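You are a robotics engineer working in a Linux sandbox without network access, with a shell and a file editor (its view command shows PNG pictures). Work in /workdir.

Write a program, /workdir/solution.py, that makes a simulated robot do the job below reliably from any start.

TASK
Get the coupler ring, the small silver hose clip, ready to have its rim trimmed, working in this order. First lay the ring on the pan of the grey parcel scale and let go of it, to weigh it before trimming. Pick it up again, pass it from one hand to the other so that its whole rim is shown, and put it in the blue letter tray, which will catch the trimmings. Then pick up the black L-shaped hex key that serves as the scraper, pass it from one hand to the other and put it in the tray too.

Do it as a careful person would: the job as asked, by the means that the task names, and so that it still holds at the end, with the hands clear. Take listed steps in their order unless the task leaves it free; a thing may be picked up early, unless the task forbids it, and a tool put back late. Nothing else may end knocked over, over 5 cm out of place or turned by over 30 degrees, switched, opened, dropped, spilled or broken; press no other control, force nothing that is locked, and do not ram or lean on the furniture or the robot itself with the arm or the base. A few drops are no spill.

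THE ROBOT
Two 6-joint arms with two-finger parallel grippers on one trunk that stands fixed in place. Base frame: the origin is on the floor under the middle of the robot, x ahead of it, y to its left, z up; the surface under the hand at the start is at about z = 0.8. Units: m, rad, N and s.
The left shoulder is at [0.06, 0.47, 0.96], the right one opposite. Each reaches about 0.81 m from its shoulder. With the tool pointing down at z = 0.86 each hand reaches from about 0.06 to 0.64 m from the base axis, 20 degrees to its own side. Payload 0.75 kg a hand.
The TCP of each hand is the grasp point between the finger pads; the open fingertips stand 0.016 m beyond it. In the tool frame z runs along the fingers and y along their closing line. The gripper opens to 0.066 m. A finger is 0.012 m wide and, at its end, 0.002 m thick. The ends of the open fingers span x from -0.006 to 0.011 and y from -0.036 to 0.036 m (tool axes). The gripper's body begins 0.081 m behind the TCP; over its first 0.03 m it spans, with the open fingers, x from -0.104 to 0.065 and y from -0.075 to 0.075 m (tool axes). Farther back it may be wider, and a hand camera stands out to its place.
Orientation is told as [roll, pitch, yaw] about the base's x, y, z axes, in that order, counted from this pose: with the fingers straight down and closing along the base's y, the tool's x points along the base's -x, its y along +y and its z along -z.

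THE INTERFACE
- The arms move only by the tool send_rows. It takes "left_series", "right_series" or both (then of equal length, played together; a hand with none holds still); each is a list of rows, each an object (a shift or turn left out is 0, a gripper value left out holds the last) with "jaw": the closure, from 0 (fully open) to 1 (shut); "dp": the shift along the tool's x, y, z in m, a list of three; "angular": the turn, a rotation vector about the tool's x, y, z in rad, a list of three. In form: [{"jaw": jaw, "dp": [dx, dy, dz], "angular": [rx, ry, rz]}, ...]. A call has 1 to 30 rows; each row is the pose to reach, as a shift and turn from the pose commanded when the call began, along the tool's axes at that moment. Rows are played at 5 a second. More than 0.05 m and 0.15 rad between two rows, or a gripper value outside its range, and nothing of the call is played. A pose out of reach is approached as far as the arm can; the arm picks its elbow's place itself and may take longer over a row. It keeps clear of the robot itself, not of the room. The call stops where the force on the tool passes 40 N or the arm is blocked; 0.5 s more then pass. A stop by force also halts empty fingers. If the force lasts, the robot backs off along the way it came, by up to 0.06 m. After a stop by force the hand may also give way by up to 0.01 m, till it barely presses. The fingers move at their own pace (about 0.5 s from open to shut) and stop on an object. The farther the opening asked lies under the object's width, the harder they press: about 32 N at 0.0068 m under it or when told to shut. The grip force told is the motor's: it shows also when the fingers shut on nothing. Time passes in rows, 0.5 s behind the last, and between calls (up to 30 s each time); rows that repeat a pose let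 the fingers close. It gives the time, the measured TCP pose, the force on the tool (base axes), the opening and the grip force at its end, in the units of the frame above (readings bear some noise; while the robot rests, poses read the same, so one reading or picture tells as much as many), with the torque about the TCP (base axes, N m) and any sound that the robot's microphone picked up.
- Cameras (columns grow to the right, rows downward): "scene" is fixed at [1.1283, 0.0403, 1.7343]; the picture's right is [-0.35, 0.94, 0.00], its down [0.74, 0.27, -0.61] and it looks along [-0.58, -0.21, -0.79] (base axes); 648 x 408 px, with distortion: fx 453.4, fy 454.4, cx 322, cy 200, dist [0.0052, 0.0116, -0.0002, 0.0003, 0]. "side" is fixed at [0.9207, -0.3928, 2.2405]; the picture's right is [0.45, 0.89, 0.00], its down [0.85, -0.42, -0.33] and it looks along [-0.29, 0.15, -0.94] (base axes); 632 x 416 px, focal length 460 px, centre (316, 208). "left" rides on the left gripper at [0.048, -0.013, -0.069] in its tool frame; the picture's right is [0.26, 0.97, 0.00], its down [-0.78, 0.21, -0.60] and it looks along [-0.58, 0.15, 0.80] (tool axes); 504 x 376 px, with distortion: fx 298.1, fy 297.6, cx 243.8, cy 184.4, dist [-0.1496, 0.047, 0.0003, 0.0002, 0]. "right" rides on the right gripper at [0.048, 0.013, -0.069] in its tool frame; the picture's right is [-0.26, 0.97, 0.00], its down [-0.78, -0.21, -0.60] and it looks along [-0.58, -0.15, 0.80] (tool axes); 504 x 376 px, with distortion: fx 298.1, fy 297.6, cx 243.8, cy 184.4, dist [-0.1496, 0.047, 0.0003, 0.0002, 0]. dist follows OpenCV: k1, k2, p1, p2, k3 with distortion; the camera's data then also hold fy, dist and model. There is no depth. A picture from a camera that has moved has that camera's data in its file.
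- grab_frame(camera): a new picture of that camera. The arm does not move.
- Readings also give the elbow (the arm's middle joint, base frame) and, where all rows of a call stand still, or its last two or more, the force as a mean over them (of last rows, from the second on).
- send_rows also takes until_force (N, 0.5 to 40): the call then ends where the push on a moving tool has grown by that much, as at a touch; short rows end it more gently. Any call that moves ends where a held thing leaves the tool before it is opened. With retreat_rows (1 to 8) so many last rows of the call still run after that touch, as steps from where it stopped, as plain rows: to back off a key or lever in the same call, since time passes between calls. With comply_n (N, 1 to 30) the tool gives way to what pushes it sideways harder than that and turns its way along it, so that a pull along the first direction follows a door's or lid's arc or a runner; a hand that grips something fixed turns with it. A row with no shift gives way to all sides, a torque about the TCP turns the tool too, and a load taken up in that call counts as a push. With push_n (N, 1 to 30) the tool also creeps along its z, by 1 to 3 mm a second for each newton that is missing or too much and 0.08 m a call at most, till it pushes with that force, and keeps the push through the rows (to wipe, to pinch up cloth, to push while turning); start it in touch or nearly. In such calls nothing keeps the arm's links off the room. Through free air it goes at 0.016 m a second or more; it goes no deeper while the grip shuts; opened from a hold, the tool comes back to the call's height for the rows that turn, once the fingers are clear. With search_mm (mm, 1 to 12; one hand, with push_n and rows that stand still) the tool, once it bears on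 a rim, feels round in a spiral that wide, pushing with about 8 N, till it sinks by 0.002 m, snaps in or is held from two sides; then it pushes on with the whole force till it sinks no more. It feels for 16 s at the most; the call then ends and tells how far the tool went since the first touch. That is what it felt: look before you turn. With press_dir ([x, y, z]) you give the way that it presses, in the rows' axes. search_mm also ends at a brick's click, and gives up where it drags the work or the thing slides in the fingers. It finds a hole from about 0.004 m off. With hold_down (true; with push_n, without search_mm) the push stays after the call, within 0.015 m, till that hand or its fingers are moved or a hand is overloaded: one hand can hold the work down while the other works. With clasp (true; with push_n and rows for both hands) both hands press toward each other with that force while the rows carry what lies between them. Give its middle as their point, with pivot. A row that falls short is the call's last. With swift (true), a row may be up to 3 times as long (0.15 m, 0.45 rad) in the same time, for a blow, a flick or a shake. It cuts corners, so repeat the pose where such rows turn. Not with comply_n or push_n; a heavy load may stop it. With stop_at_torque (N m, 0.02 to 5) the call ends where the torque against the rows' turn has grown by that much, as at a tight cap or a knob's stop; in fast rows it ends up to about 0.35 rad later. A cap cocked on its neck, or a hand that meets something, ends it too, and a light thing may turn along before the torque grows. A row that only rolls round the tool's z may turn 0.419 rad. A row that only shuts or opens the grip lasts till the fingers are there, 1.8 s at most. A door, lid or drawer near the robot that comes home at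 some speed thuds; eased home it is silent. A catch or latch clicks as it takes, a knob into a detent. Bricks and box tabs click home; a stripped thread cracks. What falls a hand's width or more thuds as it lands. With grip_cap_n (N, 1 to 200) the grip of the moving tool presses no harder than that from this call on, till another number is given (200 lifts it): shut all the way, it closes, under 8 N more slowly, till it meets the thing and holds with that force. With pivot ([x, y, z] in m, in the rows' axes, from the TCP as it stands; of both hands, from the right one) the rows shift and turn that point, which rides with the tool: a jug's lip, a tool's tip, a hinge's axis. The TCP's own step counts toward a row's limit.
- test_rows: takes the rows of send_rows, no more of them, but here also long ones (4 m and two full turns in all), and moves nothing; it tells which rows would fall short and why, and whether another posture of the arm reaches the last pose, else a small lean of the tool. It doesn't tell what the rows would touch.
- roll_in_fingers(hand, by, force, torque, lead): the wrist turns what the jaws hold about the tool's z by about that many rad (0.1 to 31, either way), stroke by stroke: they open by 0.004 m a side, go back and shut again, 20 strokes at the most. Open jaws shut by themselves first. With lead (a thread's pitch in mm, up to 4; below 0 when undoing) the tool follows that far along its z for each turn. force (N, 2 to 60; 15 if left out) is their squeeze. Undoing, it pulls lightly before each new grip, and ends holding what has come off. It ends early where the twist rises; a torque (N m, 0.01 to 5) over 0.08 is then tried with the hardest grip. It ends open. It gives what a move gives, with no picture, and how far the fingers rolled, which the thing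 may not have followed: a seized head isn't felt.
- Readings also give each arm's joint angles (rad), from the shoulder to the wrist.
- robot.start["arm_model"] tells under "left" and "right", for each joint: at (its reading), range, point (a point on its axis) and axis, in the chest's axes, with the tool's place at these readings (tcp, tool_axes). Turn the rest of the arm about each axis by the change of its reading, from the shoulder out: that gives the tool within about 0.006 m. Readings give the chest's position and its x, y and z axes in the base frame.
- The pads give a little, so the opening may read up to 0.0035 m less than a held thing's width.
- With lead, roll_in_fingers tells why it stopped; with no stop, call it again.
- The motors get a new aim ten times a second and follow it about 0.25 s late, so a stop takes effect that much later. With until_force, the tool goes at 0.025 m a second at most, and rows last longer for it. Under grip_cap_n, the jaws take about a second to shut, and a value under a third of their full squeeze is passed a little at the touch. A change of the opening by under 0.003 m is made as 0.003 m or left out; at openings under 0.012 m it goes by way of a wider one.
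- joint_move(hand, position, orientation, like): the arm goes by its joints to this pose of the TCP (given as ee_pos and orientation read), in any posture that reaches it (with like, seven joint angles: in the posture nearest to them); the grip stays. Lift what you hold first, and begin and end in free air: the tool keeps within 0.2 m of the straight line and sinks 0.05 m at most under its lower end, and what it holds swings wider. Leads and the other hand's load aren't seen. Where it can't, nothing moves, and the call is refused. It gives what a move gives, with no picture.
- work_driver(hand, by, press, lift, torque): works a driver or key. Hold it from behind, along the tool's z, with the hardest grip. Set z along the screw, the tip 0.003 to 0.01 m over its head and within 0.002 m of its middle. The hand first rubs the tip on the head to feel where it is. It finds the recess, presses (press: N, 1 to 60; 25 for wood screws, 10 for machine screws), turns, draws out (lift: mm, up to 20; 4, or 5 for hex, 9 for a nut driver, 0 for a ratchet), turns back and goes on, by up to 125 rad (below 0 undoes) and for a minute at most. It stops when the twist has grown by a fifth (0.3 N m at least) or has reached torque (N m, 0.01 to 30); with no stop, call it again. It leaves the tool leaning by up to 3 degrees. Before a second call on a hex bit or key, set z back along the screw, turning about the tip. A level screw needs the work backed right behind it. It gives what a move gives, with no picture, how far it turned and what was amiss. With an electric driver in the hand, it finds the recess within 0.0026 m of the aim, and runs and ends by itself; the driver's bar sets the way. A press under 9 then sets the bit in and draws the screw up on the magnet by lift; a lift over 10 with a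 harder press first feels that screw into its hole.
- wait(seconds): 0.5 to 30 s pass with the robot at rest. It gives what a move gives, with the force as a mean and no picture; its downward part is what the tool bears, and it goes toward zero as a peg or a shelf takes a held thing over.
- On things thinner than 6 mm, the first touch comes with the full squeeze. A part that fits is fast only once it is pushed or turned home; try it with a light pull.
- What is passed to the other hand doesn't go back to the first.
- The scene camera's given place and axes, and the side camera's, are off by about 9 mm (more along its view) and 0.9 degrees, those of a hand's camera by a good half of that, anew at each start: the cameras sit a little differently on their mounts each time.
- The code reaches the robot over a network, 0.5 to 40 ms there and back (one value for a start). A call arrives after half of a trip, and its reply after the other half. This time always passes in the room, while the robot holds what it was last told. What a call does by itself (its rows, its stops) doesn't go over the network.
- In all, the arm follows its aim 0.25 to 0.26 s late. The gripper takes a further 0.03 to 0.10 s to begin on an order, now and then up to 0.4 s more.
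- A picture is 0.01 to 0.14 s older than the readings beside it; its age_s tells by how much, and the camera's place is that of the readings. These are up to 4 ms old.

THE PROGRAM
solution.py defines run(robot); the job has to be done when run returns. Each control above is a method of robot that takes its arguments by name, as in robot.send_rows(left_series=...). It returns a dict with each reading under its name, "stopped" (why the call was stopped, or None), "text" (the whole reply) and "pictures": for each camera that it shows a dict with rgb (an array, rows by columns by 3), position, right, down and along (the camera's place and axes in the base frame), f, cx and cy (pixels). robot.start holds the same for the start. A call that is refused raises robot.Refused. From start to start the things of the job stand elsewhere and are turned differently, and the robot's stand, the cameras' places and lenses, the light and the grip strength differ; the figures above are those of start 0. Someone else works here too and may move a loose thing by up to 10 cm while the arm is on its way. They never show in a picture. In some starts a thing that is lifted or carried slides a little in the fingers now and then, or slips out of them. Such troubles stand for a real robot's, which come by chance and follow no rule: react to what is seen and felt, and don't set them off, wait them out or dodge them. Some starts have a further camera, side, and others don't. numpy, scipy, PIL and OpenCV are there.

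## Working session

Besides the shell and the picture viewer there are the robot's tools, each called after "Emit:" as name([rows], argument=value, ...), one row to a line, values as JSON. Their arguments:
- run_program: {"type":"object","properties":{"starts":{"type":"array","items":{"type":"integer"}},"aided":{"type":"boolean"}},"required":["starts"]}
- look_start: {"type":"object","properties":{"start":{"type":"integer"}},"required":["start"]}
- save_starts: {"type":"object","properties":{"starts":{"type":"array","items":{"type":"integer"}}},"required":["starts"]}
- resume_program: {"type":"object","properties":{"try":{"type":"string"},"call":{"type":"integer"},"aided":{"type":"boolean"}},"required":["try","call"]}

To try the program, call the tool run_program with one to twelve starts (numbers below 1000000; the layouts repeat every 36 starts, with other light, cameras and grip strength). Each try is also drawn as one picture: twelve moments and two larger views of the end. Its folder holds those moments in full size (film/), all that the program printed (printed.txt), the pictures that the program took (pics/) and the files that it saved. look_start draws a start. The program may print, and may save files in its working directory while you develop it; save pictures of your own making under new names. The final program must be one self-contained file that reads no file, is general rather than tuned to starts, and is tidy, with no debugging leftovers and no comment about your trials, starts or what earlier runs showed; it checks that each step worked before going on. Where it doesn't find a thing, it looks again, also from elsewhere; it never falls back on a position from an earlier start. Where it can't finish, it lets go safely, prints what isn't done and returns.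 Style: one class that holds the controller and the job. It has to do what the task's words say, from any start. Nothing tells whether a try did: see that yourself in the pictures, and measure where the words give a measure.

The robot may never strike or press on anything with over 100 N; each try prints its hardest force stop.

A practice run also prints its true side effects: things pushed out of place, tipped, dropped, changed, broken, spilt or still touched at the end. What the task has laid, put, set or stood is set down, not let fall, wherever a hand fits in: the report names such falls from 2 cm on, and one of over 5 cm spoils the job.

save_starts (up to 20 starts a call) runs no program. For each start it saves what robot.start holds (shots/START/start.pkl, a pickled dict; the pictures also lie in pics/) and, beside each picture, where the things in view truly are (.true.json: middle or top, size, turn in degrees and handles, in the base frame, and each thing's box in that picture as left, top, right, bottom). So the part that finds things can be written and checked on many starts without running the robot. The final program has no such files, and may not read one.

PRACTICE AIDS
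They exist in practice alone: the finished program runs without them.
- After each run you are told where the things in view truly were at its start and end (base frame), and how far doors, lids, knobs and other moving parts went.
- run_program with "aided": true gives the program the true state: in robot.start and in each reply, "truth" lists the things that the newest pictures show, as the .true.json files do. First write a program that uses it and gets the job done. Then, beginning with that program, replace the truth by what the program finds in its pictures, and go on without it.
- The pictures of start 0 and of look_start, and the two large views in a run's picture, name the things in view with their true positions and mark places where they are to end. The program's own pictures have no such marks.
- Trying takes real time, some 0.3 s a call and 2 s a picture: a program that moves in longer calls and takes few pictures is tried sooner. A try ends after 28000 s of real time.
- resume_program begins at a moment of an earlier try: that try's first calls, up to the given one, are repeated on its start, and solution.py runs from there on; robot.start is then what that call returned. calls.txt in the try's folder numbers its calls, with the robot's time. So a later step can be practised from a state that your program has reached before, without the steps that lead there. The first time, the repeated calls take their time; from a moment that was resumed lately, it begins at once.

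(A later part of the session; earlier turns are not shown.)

Emit:
run_program(starts=[453,454,457,458,459,460,461,463,464,465,466,467], aided=true)

```text
start 453: the program ran to its end; ended at 322 s after 191 calls; force stops 6, the hardest at 40 N; side effects: none; picture: runs/029_start453/film.png
truly, at the start (base frame, m): hose clip middle [0.332, 0.057, 0.806], turned 155.0 degrees; parcel scale pan top [0.388, -0.22, 0.818], turned -90.0 degrees; rack letter tray top [0.706, -0.185, 0.804], turned -38.0 degrees; hex key middle [0.258, -0.025, 0.802], turned 103.0 degrees; parcel scale tare button middle [0.284, -0.275, 0.819], slid to -0.0 (shut 0.0, open 0.002); parcel scale middle [0.37, -0.22, 0.809], turned -90.0 degrees
truly, at the end (base frame, m): hose clip middle [0.607, -0.183, 0.809], turned 95.0 degrees; parcel scale pan top [0.388, -0.22, 0.818], turned -90.0 degrees; rack letter tray top [0.707, -0.184, 0.804], turned -38.0 degrees; hex key middle [0.614, -0.269, 0.806], turned -27.0 degrees; parcel scale tare button middle [0.284, -0.275, 0.819], slid to -0.0 (shut 0.0, open 0.002); parcel scale middle [0.37, -0.22, 0.809], turned -90.0 degrees
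truly, parts that move: parcel scale tare button slides from 0 (shut) to 2 (open) mm: -0 at the start, -0 to -0 on the way, -0 at the end; station emergency stop slides from 0 (shut) to 7 (open) mm: 0 at the start, 0 to 0 on the way, 0 at the end; station stop button slides from 0 (shut) to 4 (open) mm: -0 at the start, -0 to -0 on the way, -0 at the end; station start button slides from 0 (shut) to 4 (open) mm: -0 at the start, -0 to -0 on the way, -0 at the end
17 Trouble in weighing the ring: the ring is no longer where it was

start 454: the program ran to its end; ended at 282 s after 166 calls; force stops 0; side effects: none; picture: runs/029_start454/film.png
truly, at the start (base frame, m): hose clip middle [0.296, 0.06, 0.806], turned -47.0 degrees; parcel scale pan top [0.343, -0.222, 0.818], turned -90.0 degrees; rack letter tray top [0.702, -0.183, 0.804], turned -138.0 degrees; hex key middle [0.399, -0.047, 0.802], turned -132.0 degrees; parcel scale middle [0.325, -0.222, 0.809], turned -90.0 degrees; parcel scale tare button middle [0.239, -0.277, 0.819], slid to -0.0 (shut 0.0, open 0.002)
truly, at the end (base frame, m): hose clip middle [0.638, -0.214, 0.809], turned 89.0 degrees; parcel scale pan top [0.342, -0.222, 0.818], turned -90.0 degrees; rack letter tray top [0.705, -0.178, 0.804], turned -139.0 degrees; hex key middle [0.612, -0.152, 0.806], turned 6.0 degrees; parcel scale tare button middle [0.238, -0.277, 0.819], slid to -0.0 (shut 0.0, open 0.002); parcel scale middle [0.324, -0.222, 0.809], turned -90.0 degrees
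truly, parts that move: parcel scale tare button slides from 0 (shut) to 2 (open) mm: -0 at the start, -0 to -0 on the way, -0 at the end; station emergency stop slides from 0 (shut) to 7 (open) mm: 0 at the start, 0 to 0 on the way, 0 at the end; station stop button slides from 0 (shut) to 4 (open) mm: -0 at the start, -0 to -0 on the way, -0 at the end; station start button slides from 0 (shut) to 4 (open) mm: -0 at the start, -0 to -0 on the way, -0 at the end; direction switch turns from 0 (shut) to 90 (open) degrees: 0 at the start, 0 to 0 on the way, 0 at the end; main switch turns from 0 (shut) to 90 (open) degrees: 90 at the start, 90 to 90 on the way, 90 at the end

start 457: the program ran to its end; ended at 367 s after 221 calls; force stops 1, the hardest at 40 N; side effects: none; picture: runs/029_start457/film.png
truly, at the start (base frame, m): hose clip middle [0.436, 0.087, 0.806], turned -114.0 degrees; parcel scale pan top [0.393, -0.22, 0.818], turned -90.0 degrees; rack letter tray top [0.679, -0.228, 0.804], turned 14.0 degrees; hex key middle [0.424, -0.028, 0.802], turned 129.0 degrees; parcel scale tare button middle [0.289, -0.275, 0.819], slid to -0.0 (shut 0.0, open 0.002); parcel scale middle [0.375, -0.22, 0.809], turned -90.0 degrees
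truly, at the end (base frame, m): hose clip middle [0.632, -0.21, 0.809], turned 176.0 degrees; parcel scale pan top [0.393, -0.22, 0.818], turned -90.0 degrees; rack letter tray top [0.673, -0.226, 0.804], turned 14.0 degrees; hex key middle [0.648, -0.308, 0.806], turned 94.0 degrees; parcel scale tare button middle [0.289, -0.275, 0.819], slid to -0.0 (shut 0.0, open 0.002); parcel scale middle [0.375, -0.22, 0.809], turned -90.0 degrees
truly, parts that move: parcel scale tare button slides from 0 (shut) to 2 (open) mm: -0 at the start, -0 to -0 on the way, -0 at the end; station emergency stop slides from 0 (shut) to 7 (open) mm: 0 at the start, 0 to 0 on the way, 0 at the end; station stop button slides from 0 (shut) to 4 (open) mm: -0 at the start, -0 to -0 on the way, -0 at the end; station start button slides from 0 (shut) to 4 (open) mm: -0 at the start, -0 to -0 on the way, -0 at the end
60 Trouble in passing the ring and putting it in the tray: the ring is no longer where it was

start 458: the program ran to its end; ended at 330 s after 217 calls; force stops 0; side effects: none; picture: runs/029_start458/film.png
truly, at the start (base frame, m): hose clip middle [0.303, 0.356, 0.806], turned -122.0 degrees; parcel scale pan top [0.343, -0.014, 0.818], turned -90.0 degrees; rack letter tray top [0.7, 0.117, 0.804], turned -10.0 degrees; hex key middle [0.238, 0.173, 0.802], turned -53.0 degrees; parcel scale tare button middle [0.239, -0.069, 0.819], slid to -0.0 (shut 0.0, open 0.002); parcel scale middle [0.325, -0.014, 0.809], turned -90.0 degrees
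truly, at the end (base frame, m): hose clip middle [0.636, 0.163, 0.809], turned 123.0 degrees; parcel scale pan top [0.343, -0.014, 0.818], turned -90.0 degrees; rack letter tray top [0.702, 0.119, 0.804], turned -10.0 degrees; hex key middle [0.653, 0.223, 0.806], turned -16.0 degrees; parcel scale tare button middle [0.239, -0.069, 0.819], slid to -0.0 (shut 0.0, open 0.002)
truly, parts that move: parcel scale tare button slides from 0 (shut) to 2 (open) mm: -0 at the start, -0 to -0 on the way, -0 at the end; main switch turns from 0 (shut) to 90 (open) degrees: 90 at the start, 90 to 90 on the way, 90 at the end; direction switch turns from 0 (shut) to 90 (open) degrees: 0 at the start, 0 to 0 on the way, 0 at the end; station start button slides from 0 (shut) to 4 (open) mm: -0 at the start, -0 to -0 on the way, -0 at the end; station stop button slides from 0 (shut) to 4 (open) mm: -0 at the start, -0 to -0 on the way, -0 at the end; station emergency stop slides from 0 (shut) to 7 (open) mm: 0 at the start, 0 to 0 on the way, 0 at the end
152 Trouble in passing the key and putting it in the tray: the key slipped out of the right hand

start 459: the program ran to its end; ended at 321 s after 192 calls; force stops 3, the hardest at 40 N; side effects: none; picture: runs/029_start459/film.png
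truly, at the start (base frame, m): hose clip middle [0.273, 0.092, 0.806], turned -129.0 degrees; parcel scale pan top [0.343, -0.212, 0.818], turned -90.0 degrees; rack letter tray top [0.647, -0.216, 0.804], turned 16.0 degrees; hex key middle [0.304, -0.015, 0.802], turned -55.0 degrees; parcel scale middle [0.325, -0.212, 0.809], turned -90.0 degrees; parcel scale tare button middle [0.239, -0.267, 0.819], slid to -0.0 (shut 0.0, open 0.002)
truly, at the end (base frame, m): hose clip middle [0.632, -0.211, 0.809], turned -101.0 degrees; parcel scale pan top [0.343, -0.211, 0.818], turned -90.0 degrees; rack letter tray top [0.658, -0.216, 0.804], turned 16.0 degrees; hex key middle [0.645, -0.321, 0.806], turned 56.0 degrees; parcel scale tare button middle [0.239, -0.266, 0.819], slid to -0.0 (shut 0.0, open 0.002); parcel scale middle [0.325, -0.211, 0.809], turned -90.0 degrees
truly, parts that move: parcel scale tare button slides from 0 (shut) to 2 (open) mm: -0 at the start, -0 to -0 on the way, -0 at the end; station emergency stop slides from 0 (shut) to 7 (open) mm: 0 at the start, 0 to 0 on the way, 0 at the end; station stop button slides from 0 (shut) to 4 (open) mm: -0 at the start, -0 to -0 on the way, -0 at the end
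74 Trouble in passing the ring and putting it in the tray: the ring slipped out of the left hand

start 460: the program ran to its end; ended at 282 s after 178 calls; force stops 0; side effects: none; picture: runs/029_start460/film.png
truly, at the start (base frame, m): hose clip middle [0.231, 0.008, 0.806], turned -56.0 degrees; parcel scale pan top [0.343, -0.2, 0.818], turned -90.0 degrees; rack letter tray top [0.628, -0.14, 0.804], turned 163.0 degrees; hex key middle [0.341, 0.037, 0.802], turned 78.0 degrees; parcel scale middle [0.325, -0.2, 0.809], turned -90.0 degrees; parcel scale tare button middle [0.239, -0.255, 0.819], slid to -0.0 (shut 0.0, open 0.002); letter tray middle [0.628, -0.14, 0.832], turned 163.0 degrees
truly, at the end (base frame, m): hose clip middle [0.6, -0.161, 0.809], turned -21.0 degrees; parcel scale pan top [0.343, -0.2, 0.818], turned -90.0 degrees; rack letter tray top [0.632, -0.147, 0.804], turned 163.0 degrees; hex key middle [0.611, -0.251, 0.806], turned 7.0 degrees; parcel scale tare button middle [0.239, -0.255, 0.819], slid to -0.0 (shut 0.0, open 0.002); parcel scale middle [0.325, -0.2, 0.809], turned -90.0 degrees
truly, parts that move: parcel scale tare button slides from 0 (shut) to 2 (open) mm: -0 at the start, -0 to -0 on the way, -0 at the end; station emergency stop slides from 0 (shut) to 7 (open) mm: 0 at the start, 0 to 0 on the way, 0 at the end; station stop button slides from 0 (shut) to 4 (open) mm: -0 at the start, -0 to -0 on the way, -0 at the end

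start 461: the program ran to its end; ended at 353 s after 229 calls; force stops 0; side effects: none; picture: runs/029_start461/film.png
truly, at the start (base frame, m): hose clip middle [0.241, 0.189, 0.806], turned 109.0 degrees; parcel scale pan top [0.343, 0.002, 0.818], turned -90.0 degrees; rack letter tray top [0.729, 0.126, 0.804], turned 58.0 degrees; hex key middle [0.393, 0.286, 0.802], turned -102.0 degrees; parcel scale tare button middle [0.239, -0.053, 0.819], slid to -0.0 (shut 0.0, open 0.002); parcel scale middle [0.325, 0.002, 0.809], turned -90.0 degrees
truly, at the end (base frame, m): hose clip middle [0.658, 0.23, 0.809], turned -153.0 degrees; parcel scale pan top [0.343, 0.004, 0.818], turned -90.0 degrees; rack letter tray top [0.728, 0.132, 0.804], turned 57.0 degrees; hex key middle [0.623, 0.107, 0.806], turned -30.0 degrees; parcel scale tare button middle [0.239, -0.051, 0.819], slid to -0.0 (shut 0.0, open 0.002)
truly, parts that move: parcel scale tare button slides from 0 (shut) to 2 (open) mm: -0 at the start, -0 to -0 on the way, -0 at the end; direction switch turns from 0 (shut) to 90 (open) degrees: 0 at the start, 0 to 0 on the way, 0 at the end; main switch turns from 0 (shut) to 90 (open) degrees: 90 at the start, 90 to 90 on the way, 90 at the end; station start button slides from 0 (shut) to 4 (open) mm: -0 at the start, -0 to -0 on the way, -0 at the end; station stop button slides from 0 (shut) to 4 (open) mm: -0 at the start, -0 to -0 on the way, -0 at the end; station emergency stop slides from 0 (shut) to 7 (open) mm: 0 at the start, 0 to 0 on the way, 0 at the end
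124 Trouble in passing the key and putting it in the tray: the key is no longer where it was

start 463: the program ran to its end; ended at 282 s after 166 calls; force stops 0; side effects: none; picture: runs/029_start463/film.png
truly, at the start (base frame, m): hose clip middle [0.351, 0.119, 0.806], turned 90.0 degrees; parcel scale pan top [0.343, -0.155, 0.818], turned -90.0 degrees; rack letter tray top [0.707, -0.132, 0.804], turned 135.0 degrees; hex key middle [0.28, -0.003, 0.802], turned -156.0 degrees; parcel scale tare button middle [0.239, -0.21, 0.819], slid to -0.0 (shut 0.0, open 0.002); parcel scale middle [0.325, -0.155, 0.809], turned -90.0 degrees
truly, at the end (base frame, m): hose clip middle [0.647, -0.243, 0.809], turned 99.0 degrees; parcel scale pan top [0.343, -0.155, 0.818], turned -90.0 degrees; rack letter tray top [0.712, -0.132, 0.804], turned 135.0 degrees; hex key middle [0.598, -0.157, 0.806], turned 39.0 degrees; parcel scale tare button middle [0.239, -0.21, 0.819], slid to -0.0 (shut 0.0, open 0.002); parcel scale middle [0.325, -0.155, 0.809], turned -90.0 degrees
truly, parts that move: parcel scale tare button slides from 0 (shut) to 2 (open) mm: -0 at the start, -0 to -0 on the way, -0 at the end; station emergency stop slides from 0 (shut) to 7 (open) mm: 0 at the start, 0 to 0 on the way, 0 at the end; station stop button slides from 0 (shut) to 4 (open) mm: -0 at the start, -0 to -0 on the way, -0 at the end; station start button slides from 0 (shut) to 4 (open) mm: -0 at the start, -0 to -0 on the way, -0 at the end; direction switch turns from 0 (shut) to 90 (open) degrees: 0 at the start, 0 to 0 on the way, 0 at the end

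start 464: the program ran to its end; ended at 273 s after 169 calls; force stops 0; side effects: none; picture: runs/029_start464/film.png
truly, at the start (base frame, m): hose clip middle [0.443, 0.27, 0.806], turned 76.0 degrees; parcel scale pan top [0.343, -0.083, 0.818], turned -90.0 degrees; rack letter tray top [0.669, -0.093, 0.804], turned -94.0 degrees; hex key middle [0.262, 0.08, 0.802], turned -49.0 degrees; parcel scale middle [0.325, -0.083, 0.809], turned -90.0 degrees; parcel scale tare button middle [0.239, -0.138, 0.819], slid to -0.0 (shut 0.0, open 0.002); letter tray middle [0.669, -0.093, 0.832], turned -94.0 degrees
truly, at the end (base frame, m): hose clip middle [0.552, -0.101, 0.809], turned -37.0 degrees; parcel scale pan top [0.343, -0.083, 0.818], turned -90.0 degrees; rack letter tray top [0.671, -0.092, 0.804], turned -94.0 degrees; hex key middle [0.59, -0.176, 0.806], turned 10.0 degrees; parcel scale tare button middle [0.239, -0.138, 0.819], slid to -0.0 (shut 0.0, open 0.002); parcel scale middle [0.325, -0.083, 0.809], turned -90.0 degrees
truly, parts that move: parcel scale tare button slides from 0 (shut) to 2 (open) mm: -0 at the start, -0 to -0 on the way, -0 at the end; station emergency stop slides from 0 (shut) to 7 (open) mm: 0 at the start, 0 to 0 on the way, 0 at the end; barcode scanner trigger turns from 0 (shut) to 12 (open) degrees: -0 at the start, -0 to -0 on the way, -0 at the end

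start 465: the program ran to its end; ended at 317 s after 190 calls; force stops 0; side effects: none; picture: runs/029_start465/film.png
truly, at the start (base frame, m): hose clip middle [0.299, 0.187, 0.806], turned 0.0 degrees; parcel scale pan top [0.343, -0.189, 0.818], turned -90.0 degrees; rack letter tray top [0.725, -0.11, 0.804], turned 148.0 degrees; hex key middle [0.443, 0.044, 0.802], turned -146.0 degrees; parcel scale middle [0.325, -0.189, 0.809], turned -90.0 degrees; parcel scale tare button middle [0.239, -0.244, 0.819], slid to -0.0 (shut 0.0, open 0.002)
truly, at the end (base frame, m): hose clip middle [0.657, -0.204, 0.809], turned -22.0 degrees; parcel scale pan top [0.343, -0.189, 0.818], turned -90.0 degrees; rack letter tray top [0.724, -0.121, 0.804], turned 148.0 degrees; hex key middle [0.624, -0.161, 0.806], turned 38.0 degrees; parcel scale tare button middle [0.239, -0.244, 0.819], slid to -0.0 (shut 0.0, open 0.002); parcel scale middle [0.325, -0.189, 0.809], turned -90.0 degrees
truly, parts that move: parcel scale tare button slides from 0 (shut) to 2 (open) mm: -0 at the start, -0 to -0 on the way, -0 at the end; station emergency stop slides from 0 (shut) to 7 (open) mm: 0 at the start, 0 to 0 on the way, 0 at the end; station stop button slides from 0 (shut) to 4 (open) mm: -0 at the start, -0 to -0 on the way, -0 at the end; station start button slides from 0 (shut) to 4 (open) mm: -0 at the start, -0 to -0 on the way, -0 at the end; direction switch turns from 0 (shut) to 90 (open) degrees: 0 at the start, 0 to 0 on the way, 0 at the end; main switch turns from 0 (shut) to 90 (open) degrees: 90 at the start, 90 to 90 on the way, 90 at the end
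19 Trouble in weighing the ring: the ring is no longer where it was

start 466: the program ran to its end; ended at 243 s after 169 calls; force stops 0; side effects: none; picture: runs/029_start466/film.png
truly, at the start (base frame, m): hose clip middle [0.332, 0.212, 0.806], turned -59.0 degrees; parcel scale pan top [0.343, -0.074, 0.818], turned -90.0 degrees; rack letter tray top [0.645, -0.03, 0.804], turned 150.0 degrees; hex key middle [0.309, 0.096, 0.802], turned 112.0 degrees; parcel scale middle [0.325, -0.074, 0.809], turned -90.0 degrees; parcel scale tare button middle [0.239, -0.129, 0.819], slid to -0.0 (shut 0.0, open 0.002); letter tray middle [0.645, -0.03, 0.832], turned 150.0 degrees
truly, at the end (base frame, m): hose clip middle [0.381, 0.252, 0.806], turned 72.0 degrees; parcel scale pan top [0.343, -0.074, 0.818], turned -90.0 degrees; rack letter tray top [0.645, -0.03, 0.804], turned 150.0 degrees; hex key middle [0.309, 0.096, 0.802], turned 112.0 degrees; parcel scale tare button middle [0.239, -0.129, 0.819], slid to -0.0 (shut 0.0, open 0.002); parcel scale middle [0.325, -0.074, 0.809], turned -90.0 degrees
truly, parts that move: parcel scale tare button slides from 0 (shut) to 2 (open) mm: -0 at the start, -0 to -0 on the way, -0 at the end
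32 Trouble in weighing the ring: the left hand can't reach a place for the ring
33 Trouble in weighing the ring: the left hand can't reach a place for the ring
34 Trouble in weighing the ring: the left hand can't reach a place for the ring
70 Trouble in weighing the ring: the left hand can't reach a place for the ring
71 Trouble in weighing the ring: the left hand can't reach a place for the ring
72 Trouble in weighing the ring: the left hand can't reach a place for the ring
108 Trouble in weighing the ring: the left hand can't reach a place for the ring
109 Trouble in weighing the ring: the left hand can't reach a place for the ring
110 Trouble in weighing the ring: the left hand can't reach a place for the ring
150 Trouble in weighing the ring: the left hand can't reach a place for the ring
151 Trouble in weighing the ring: the left hand can't reach a place for the ring
152 Trouble in weighing the ring: the left hand can't reach a place for the ring
169 Not done: weighing the ring; passing the ring and putting it in the tray; passing the key and putting it in the tray; checking the tray

start 467: the program ran to its end; ended at 281 s after 169 calls; force stops 0; side effects: none; picture: runs/029_start467/film.png
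truly, at the start (base frame, m): hose clip middle [0.33, 0.237, 0.806], turned 160.0 degrees; parcel scale pan top [0.36, -0.07, 0.818], turned -90.0 degrees; rack letter tray top [0.651, 0.18, 0.804], turned 83.0 degrees; hex key middle [0.307, 0.115, 0.802], turned 81.0 degrees; parcel scale tare button middle [0.256, -0.125, 0.819], slid to -0.0 (shut 0.0, open 0.002); parcel scale middle [0.342, -0.07, 0.809], turned -90.0 degrees; letter tray middle [0.651, 0.18, 0.832], turned 83.0 degrees
truly, at the end (base frame, m): hose clip middle [0.557, 0.146, 0.809], turned 58.0 degrees; parcel scale pan top [0.36, -0.07, 0.818], turned -90.0 degrees; rack letter tray top [0.652, 0.179, 0.804], turned 83.0 degrees; hex key middle [0.58, 0.214, 0.806], turned -28.0 degrees; parcel scale tare button middle [0.255, -0.125, 0.819], slid to -0.0 (shut 0.0, open 0.002); parcel scale middle [0.342, -0.07, 0.809], turned -90.0 degrees
truly, parts that move: parcel scale tare button slides from 0 (shut) to 2 (open) mm: -0 at the start, -0 to -0 on the way, -0 at the end; direction switch turns from 0 (shut) to 90 (open) degrees: 0 at the start, 0 to 0 on the way, 0 at the end; station start button slides from 0 (shut) to 4 (open) mm: -0 at the start, -0 to -0 on the way, -0 at the end
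```

```bash
cd /workdir; ls runs/029_start466 | head -50; head -120 runs/029_start466/dbg.txt
```

```text
calls.txt
dbg.txt
film
film.png
log.pkl
ov_004.jpg
ov_007.jpg
ov_008.jpg
ov_011.jpg
ov_013.jpg
ov_016.jpg
ov_018.jpg
ov_020.jpg
ov_031.jpg
ov_032.jpg
ov_033.jpg
ov_034.jpg
ov_036.jpg
ov_053.jpg
ov_056.jpg
ov_058.jpg
ov_060.jpg
ov_069.jpg
ov_070.jpg
ov_071.jpg
ov_072.jpg
ov_075.jpg
ov_091.jpg
ov_094.jpg
ov_096.jpg
ov_098.jpg
ov_107.jpg
ov_112.jpg
ov_131.jpg
ov_133.jpg
ov_136.jpg
ov_138.jpg
ov_140.jpg
ov_149.jpg
ov_155.jpg
pics
printed.txt
solution.py
views.pkl
  [4] box scale sup 0.65 shown 1.00 at [ 0.551 -0.073  0.799] tilt 0.1
  [4] box scale sup 0.65 shown 1.00 at [ 0.551 -0.073  0.799] tilt 0.1
  [4] box scale sup 0.58 shown 1.00 at [ 0.638 -0.092  0.809] tilt 0.0
  [4] box scale sup 0.65 shown 1.00 at [ 0.551 -0.073  0.799] tilt 0.1
  [4] box scale sup 0.58 shown 1.00 at [ 0.638 -0.092  0.809] tilt 0.0
  [4] box tray sup 0.45 shown 1.00 at [ 0.605 -0.006  0.805] tilt 0.1
  [4] box tray sup 0.48 shown 1.00 at [ 0.616 -0.016  0.789] tilt 0.2
  [4] box tray sup 0.42 shown 1.00 at [ 0.602 -0.046  0.796] tilt 0.3
  [4] box tray sup 0.44 shown 1.00 at [ 0.617 -0.002  0.796] tilt 0.3
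  [4] box tray sup 0.41 shown 1.00 at [ 0.538 -0.009  0.797] tilt 0.2
  [7] box tray sup 0.67 shown 0.93 at [ 0.654 -0.032  0.797] tilt 2.5
  [7] box tray sup 0.66 shown 0.80 at [ 0.667 -0.101  0.8  ] tilt 1.8
  [7] box tray sup 0.91 shown 0.93 at [ 0.655 -0.033  0.795] tilt 4.2
  [7] box tray sup 0.59 shown 0.70 at [ 0.587 -0.055  0.8  ] tilt 1.7
[7] t13 survey right tray
  [8] box tray sup 0.91 shown 0.93 at [ 0.655 -0.033  0.795] tilt 4.2
    box now [ 0.652 -0.016]
[8] t13 survey left scale
  [11] box scale sup 0.55 shown 1.00 at [ 0.601 -0.071  0.806] tilt 2.2
    box now [ 0.607 -0.066]
Done: getting ready
[11] t22 find ring
  [13] sight ring q 0.72 sup 0.75 shown 1.00 at [0.34  0.229 0.804] off [-23. -17.  -2.]
[13] t25 survey left scale
    box now [ 0.607 -0.066]
[13] t25 pick_up left ring
  [16] look_closer ring sup 0.57 shown 1.00 moved [  6.3 -14.6   7.8] rot [-1.  1.  0.] hturn 0
  [18] look_closer ring sup 0.49 shown 1.00 moved [-1.8 -1.  -1.7] rot [-0. -0. -0.] hturn -0
  [20] look_closer ring sup 0.52 shown 1.00 moved [-0.9 -0.9 -1.8] rot [-1. -0.  0.] hturn 0
  [27] touched, off goal mm [-0.2 -0.4  0.4] tilt 30
  [28] grasp w 0.0407 in hand [ 3.5  0.  12.5]
  [31] look_at_hold ring sup 0.51 shown 0.81 moved [0.8 3.7 0.7] rot [-2.  2.  0.] hturn 4
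[31] t56 put left ring scale
  [32] box scale sup 0.52 shown 1.00 at [ 0.551 -0.072  0.8  ] tilt 0.1
  place cost 212.3 tilt 44 at [ 0.604 -0.025  0.824]
Trouble in weighing the ring: the left hand can't reach a place for the ring
[32] t56 recover 
[32] t56 put left ring scale
  [33] box scale sup 0.54 shown 1.00 at [ 0.551 -0.073  0.799] tilt 0.0
  place cost 212.3 tilt 44 at [ 0.604 -0.025  0.824]
Trouble in weighing the ring: the left hand can't reach a place for the ring
[33] t56 recover 
[33] t56 put left ring scale
  [34] box scale sup 0.54 shown 1.00 at [ 0.551 -0.072  0.799] tilt 0.0
  place cost 212.3 tilt 44 at [ 0.604 -0.025  0.824]
Trouble in weighing the ring: the left hand can't reach a place for the ring
[34] t56 recover 
[34] t56 set_aside left ring left
  place cost 1.6 tilt 20 at [0.373 0.227 0.82 ]
  [36] look_at_hold ring sup 0.62 shown 0.83 moved [ 1.9 -3.9 -0.9] rot [ 1. -6. -1.] hturn 3
  [48] touched, off goal mm [-0.1 -0.8 -2.9] tilt 20
[50] t78 find ring
  [53] sight ring q 1.20 sup 0.69 shown 1.00 at [0.381 0.238 0.803] off [ 2. 18. -3.]
[53] t82 survey left scale
    box now [ 0.607 -0.066]
[53] t82 pick_up left ring
  [56] look_closer ring sup 0.60 shown 1.00 moved [  4.8 -10.5   8.2] rot [-0. -3.  1.] hturn -7
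  [58] look_closer ring sup 0.55 shown 1.00 moved [-1.2 -0.9 -2.5] rot [-1. -3.  0.] hturn 0
  [60] look_closer ring sup 0.55 shown 1.00 moved [-1.  -0.2 -1.5] rot [-1. -3.  0.] hturn 4
  [66] touched, off goal mm [-0.1  1.6 -0.2] tilt 30
  [67] grasp w 0.0407 in hand [ 3.5  0.  12.5]
  [69] look_at_hold ring sup 0.70 shown 0.79 moved [-0.4 -1.4 -0.7] rot [-2. -2. -0.] hturn -0
[69] t109 put left ring scale
  [70] box scale sup 0.58 shown 1.00 at [ 0.551 -0.072  0.8  ] tilt 0.1
  place cost 212.7 tilt 40 at [ 0.602 -0.014  0.827]
Trouble in weighing the ring: the left hand can't reach a place for the ring
[70] t109 recover 
[70] t109 put left ring scale
  [71] box scale sup 0.59 shown 1.00 at [ 0.55  -0.072  0.801] tilt 0.1
  place cost 212.7 tilt 40 at [ 0.602 -0.014  0.827]
Trouble in weighing the ring: the left hand can't reach a place for the ring
[71] t109 recover 
[71] t109 put left ring scale
  [72] box scale sup 0.58 shown 1.00 at [ 0.55  -0.072  0.8  ] tilt 0.1
  place cost 212.7 tilt 40 at [ 0.602 -0.014  0.827]
Trouble in weighing the ring: the left hand can't reach a place for the ring
[72] t109 recover 
[72] t109 set_aside left ring left
  place cost 1.2 tilt 20 at [0.373 0.227 0.819]
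  [75] look_at_hold ring sup 0.82 shown 0.78 moved [ 0.3 -0.4 -0.3] rot [ 1. -0. -0.] hturn -0
  [86] touched, off goal mm [ 0.1  0.5 -2.2] tilt 20
[88] t132 find ring
  [91] sight ring q 1.22 sup 0.68 shown 1.00 at [0.38  0.24  0.801] off [ 6. 12. -5.]
[91] t135 survey left scale
    box now [ 0.607 -0.066]
[91] t135 pick_up left ring
  [94] look_closer ring sup 0.64 shown 1.00 moved [-4.1  1.4 -3.2] rot [ 1. -2. -1.] hturn -1
  [96] look_closer ring sup 0.66 shown 1.00 moved [-1.  -3.5 -0.2] rot [ 1. -2. -0.] hturn -0
  [98] look_closer ring sup 0.68 shown 1.00 moved [ 0.1 -2.1  0. ] rot [ 1. -2. -0.] hturn -0
  [104] touched, off goal mm [ 0.8 -0.9  1.9] tilt 30
  [105] grasp w 0.0407 in hand [ 3.5  0.  12.5]
  [107] look_at_hold ring sup 0.71 shown 0.80 moved [-0.5 -0.2 -0.1] rot [ 2. -1. -0.] hturn -0
[107] t162 put left ring scale
  place cost 211.3 tilt 48 at [ 0.611 -0.028  0.824]
Trouble in weighing the ring: the left hand can't reach a place for the ring
[108] t162 recover 
[108] t162 put left ring scale
  place cost 211.3 tilt 48 at [ 0.611 -0.028  0.824]
Trouble in weighing the ring: the left hand can't reach a place for the ring
[109] t162 recover 
[109] t162 put left ring scale
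  place cost 211.3 tilt 48 at [ 0.611 -0.028  0.824]
Trouble in weighing the ring: the left hand can't reach a place for the ring
[110] t162 recover 
[110] t162 set_aside left ring left
  place cost 2.3 tilt 24 at [0.373 0.253 0.821]
  [112] look_at_hold ring sup 0.74 shown 0.83 moved [ 0.5 -1.8 -1.4] rot [-0.  1. -0.] hturn -40
  [126] touched, off goal mm [-0.5  0.7 -4.6] tilt 24
[128] t184 find ring
  [131] sight ring q 1.22 sup 0.68 shown 1.00 at [0.385 0.267 0.806] off [11. 17. -0.]
[131] t188 survey left scale
    box now [ 0.607 -0.066]
[131] t188 pick_up left ring
  [133] look_closer ring sup 0.63 shown 1.00 moved [-15.3  -9.6  -7.4] rot [-0. -3. -2.] hturn -2
  [136] look_closer ring sup 0.49 shown 1.00 moved [15.4 -6.5 12.7] rot [-1. -3.  1.] hturn -3
  [138] look_closer ring sup 0.43 shown 1.00 moved [0.3 0.8 2. ] rot [-0. -2.  0.] hturn 0
  [140] look_closer ring sup 0.47 shown 1.00 moved [ 0.1  0.2 -2.6] rot [ 1. -3.  0.] hturn 4
  [146] touched, off goal mm [-0.3  1.   0.3] tilt 30
  [147] grasp w 0.0409 in hand [ 3.5  0.  12.5]
  [149] look_at_hold ring sup 0.74 shown 0.80 moved [0.4 0.4 0.1] rot [ 2. -2.  0.] hturn -4
```

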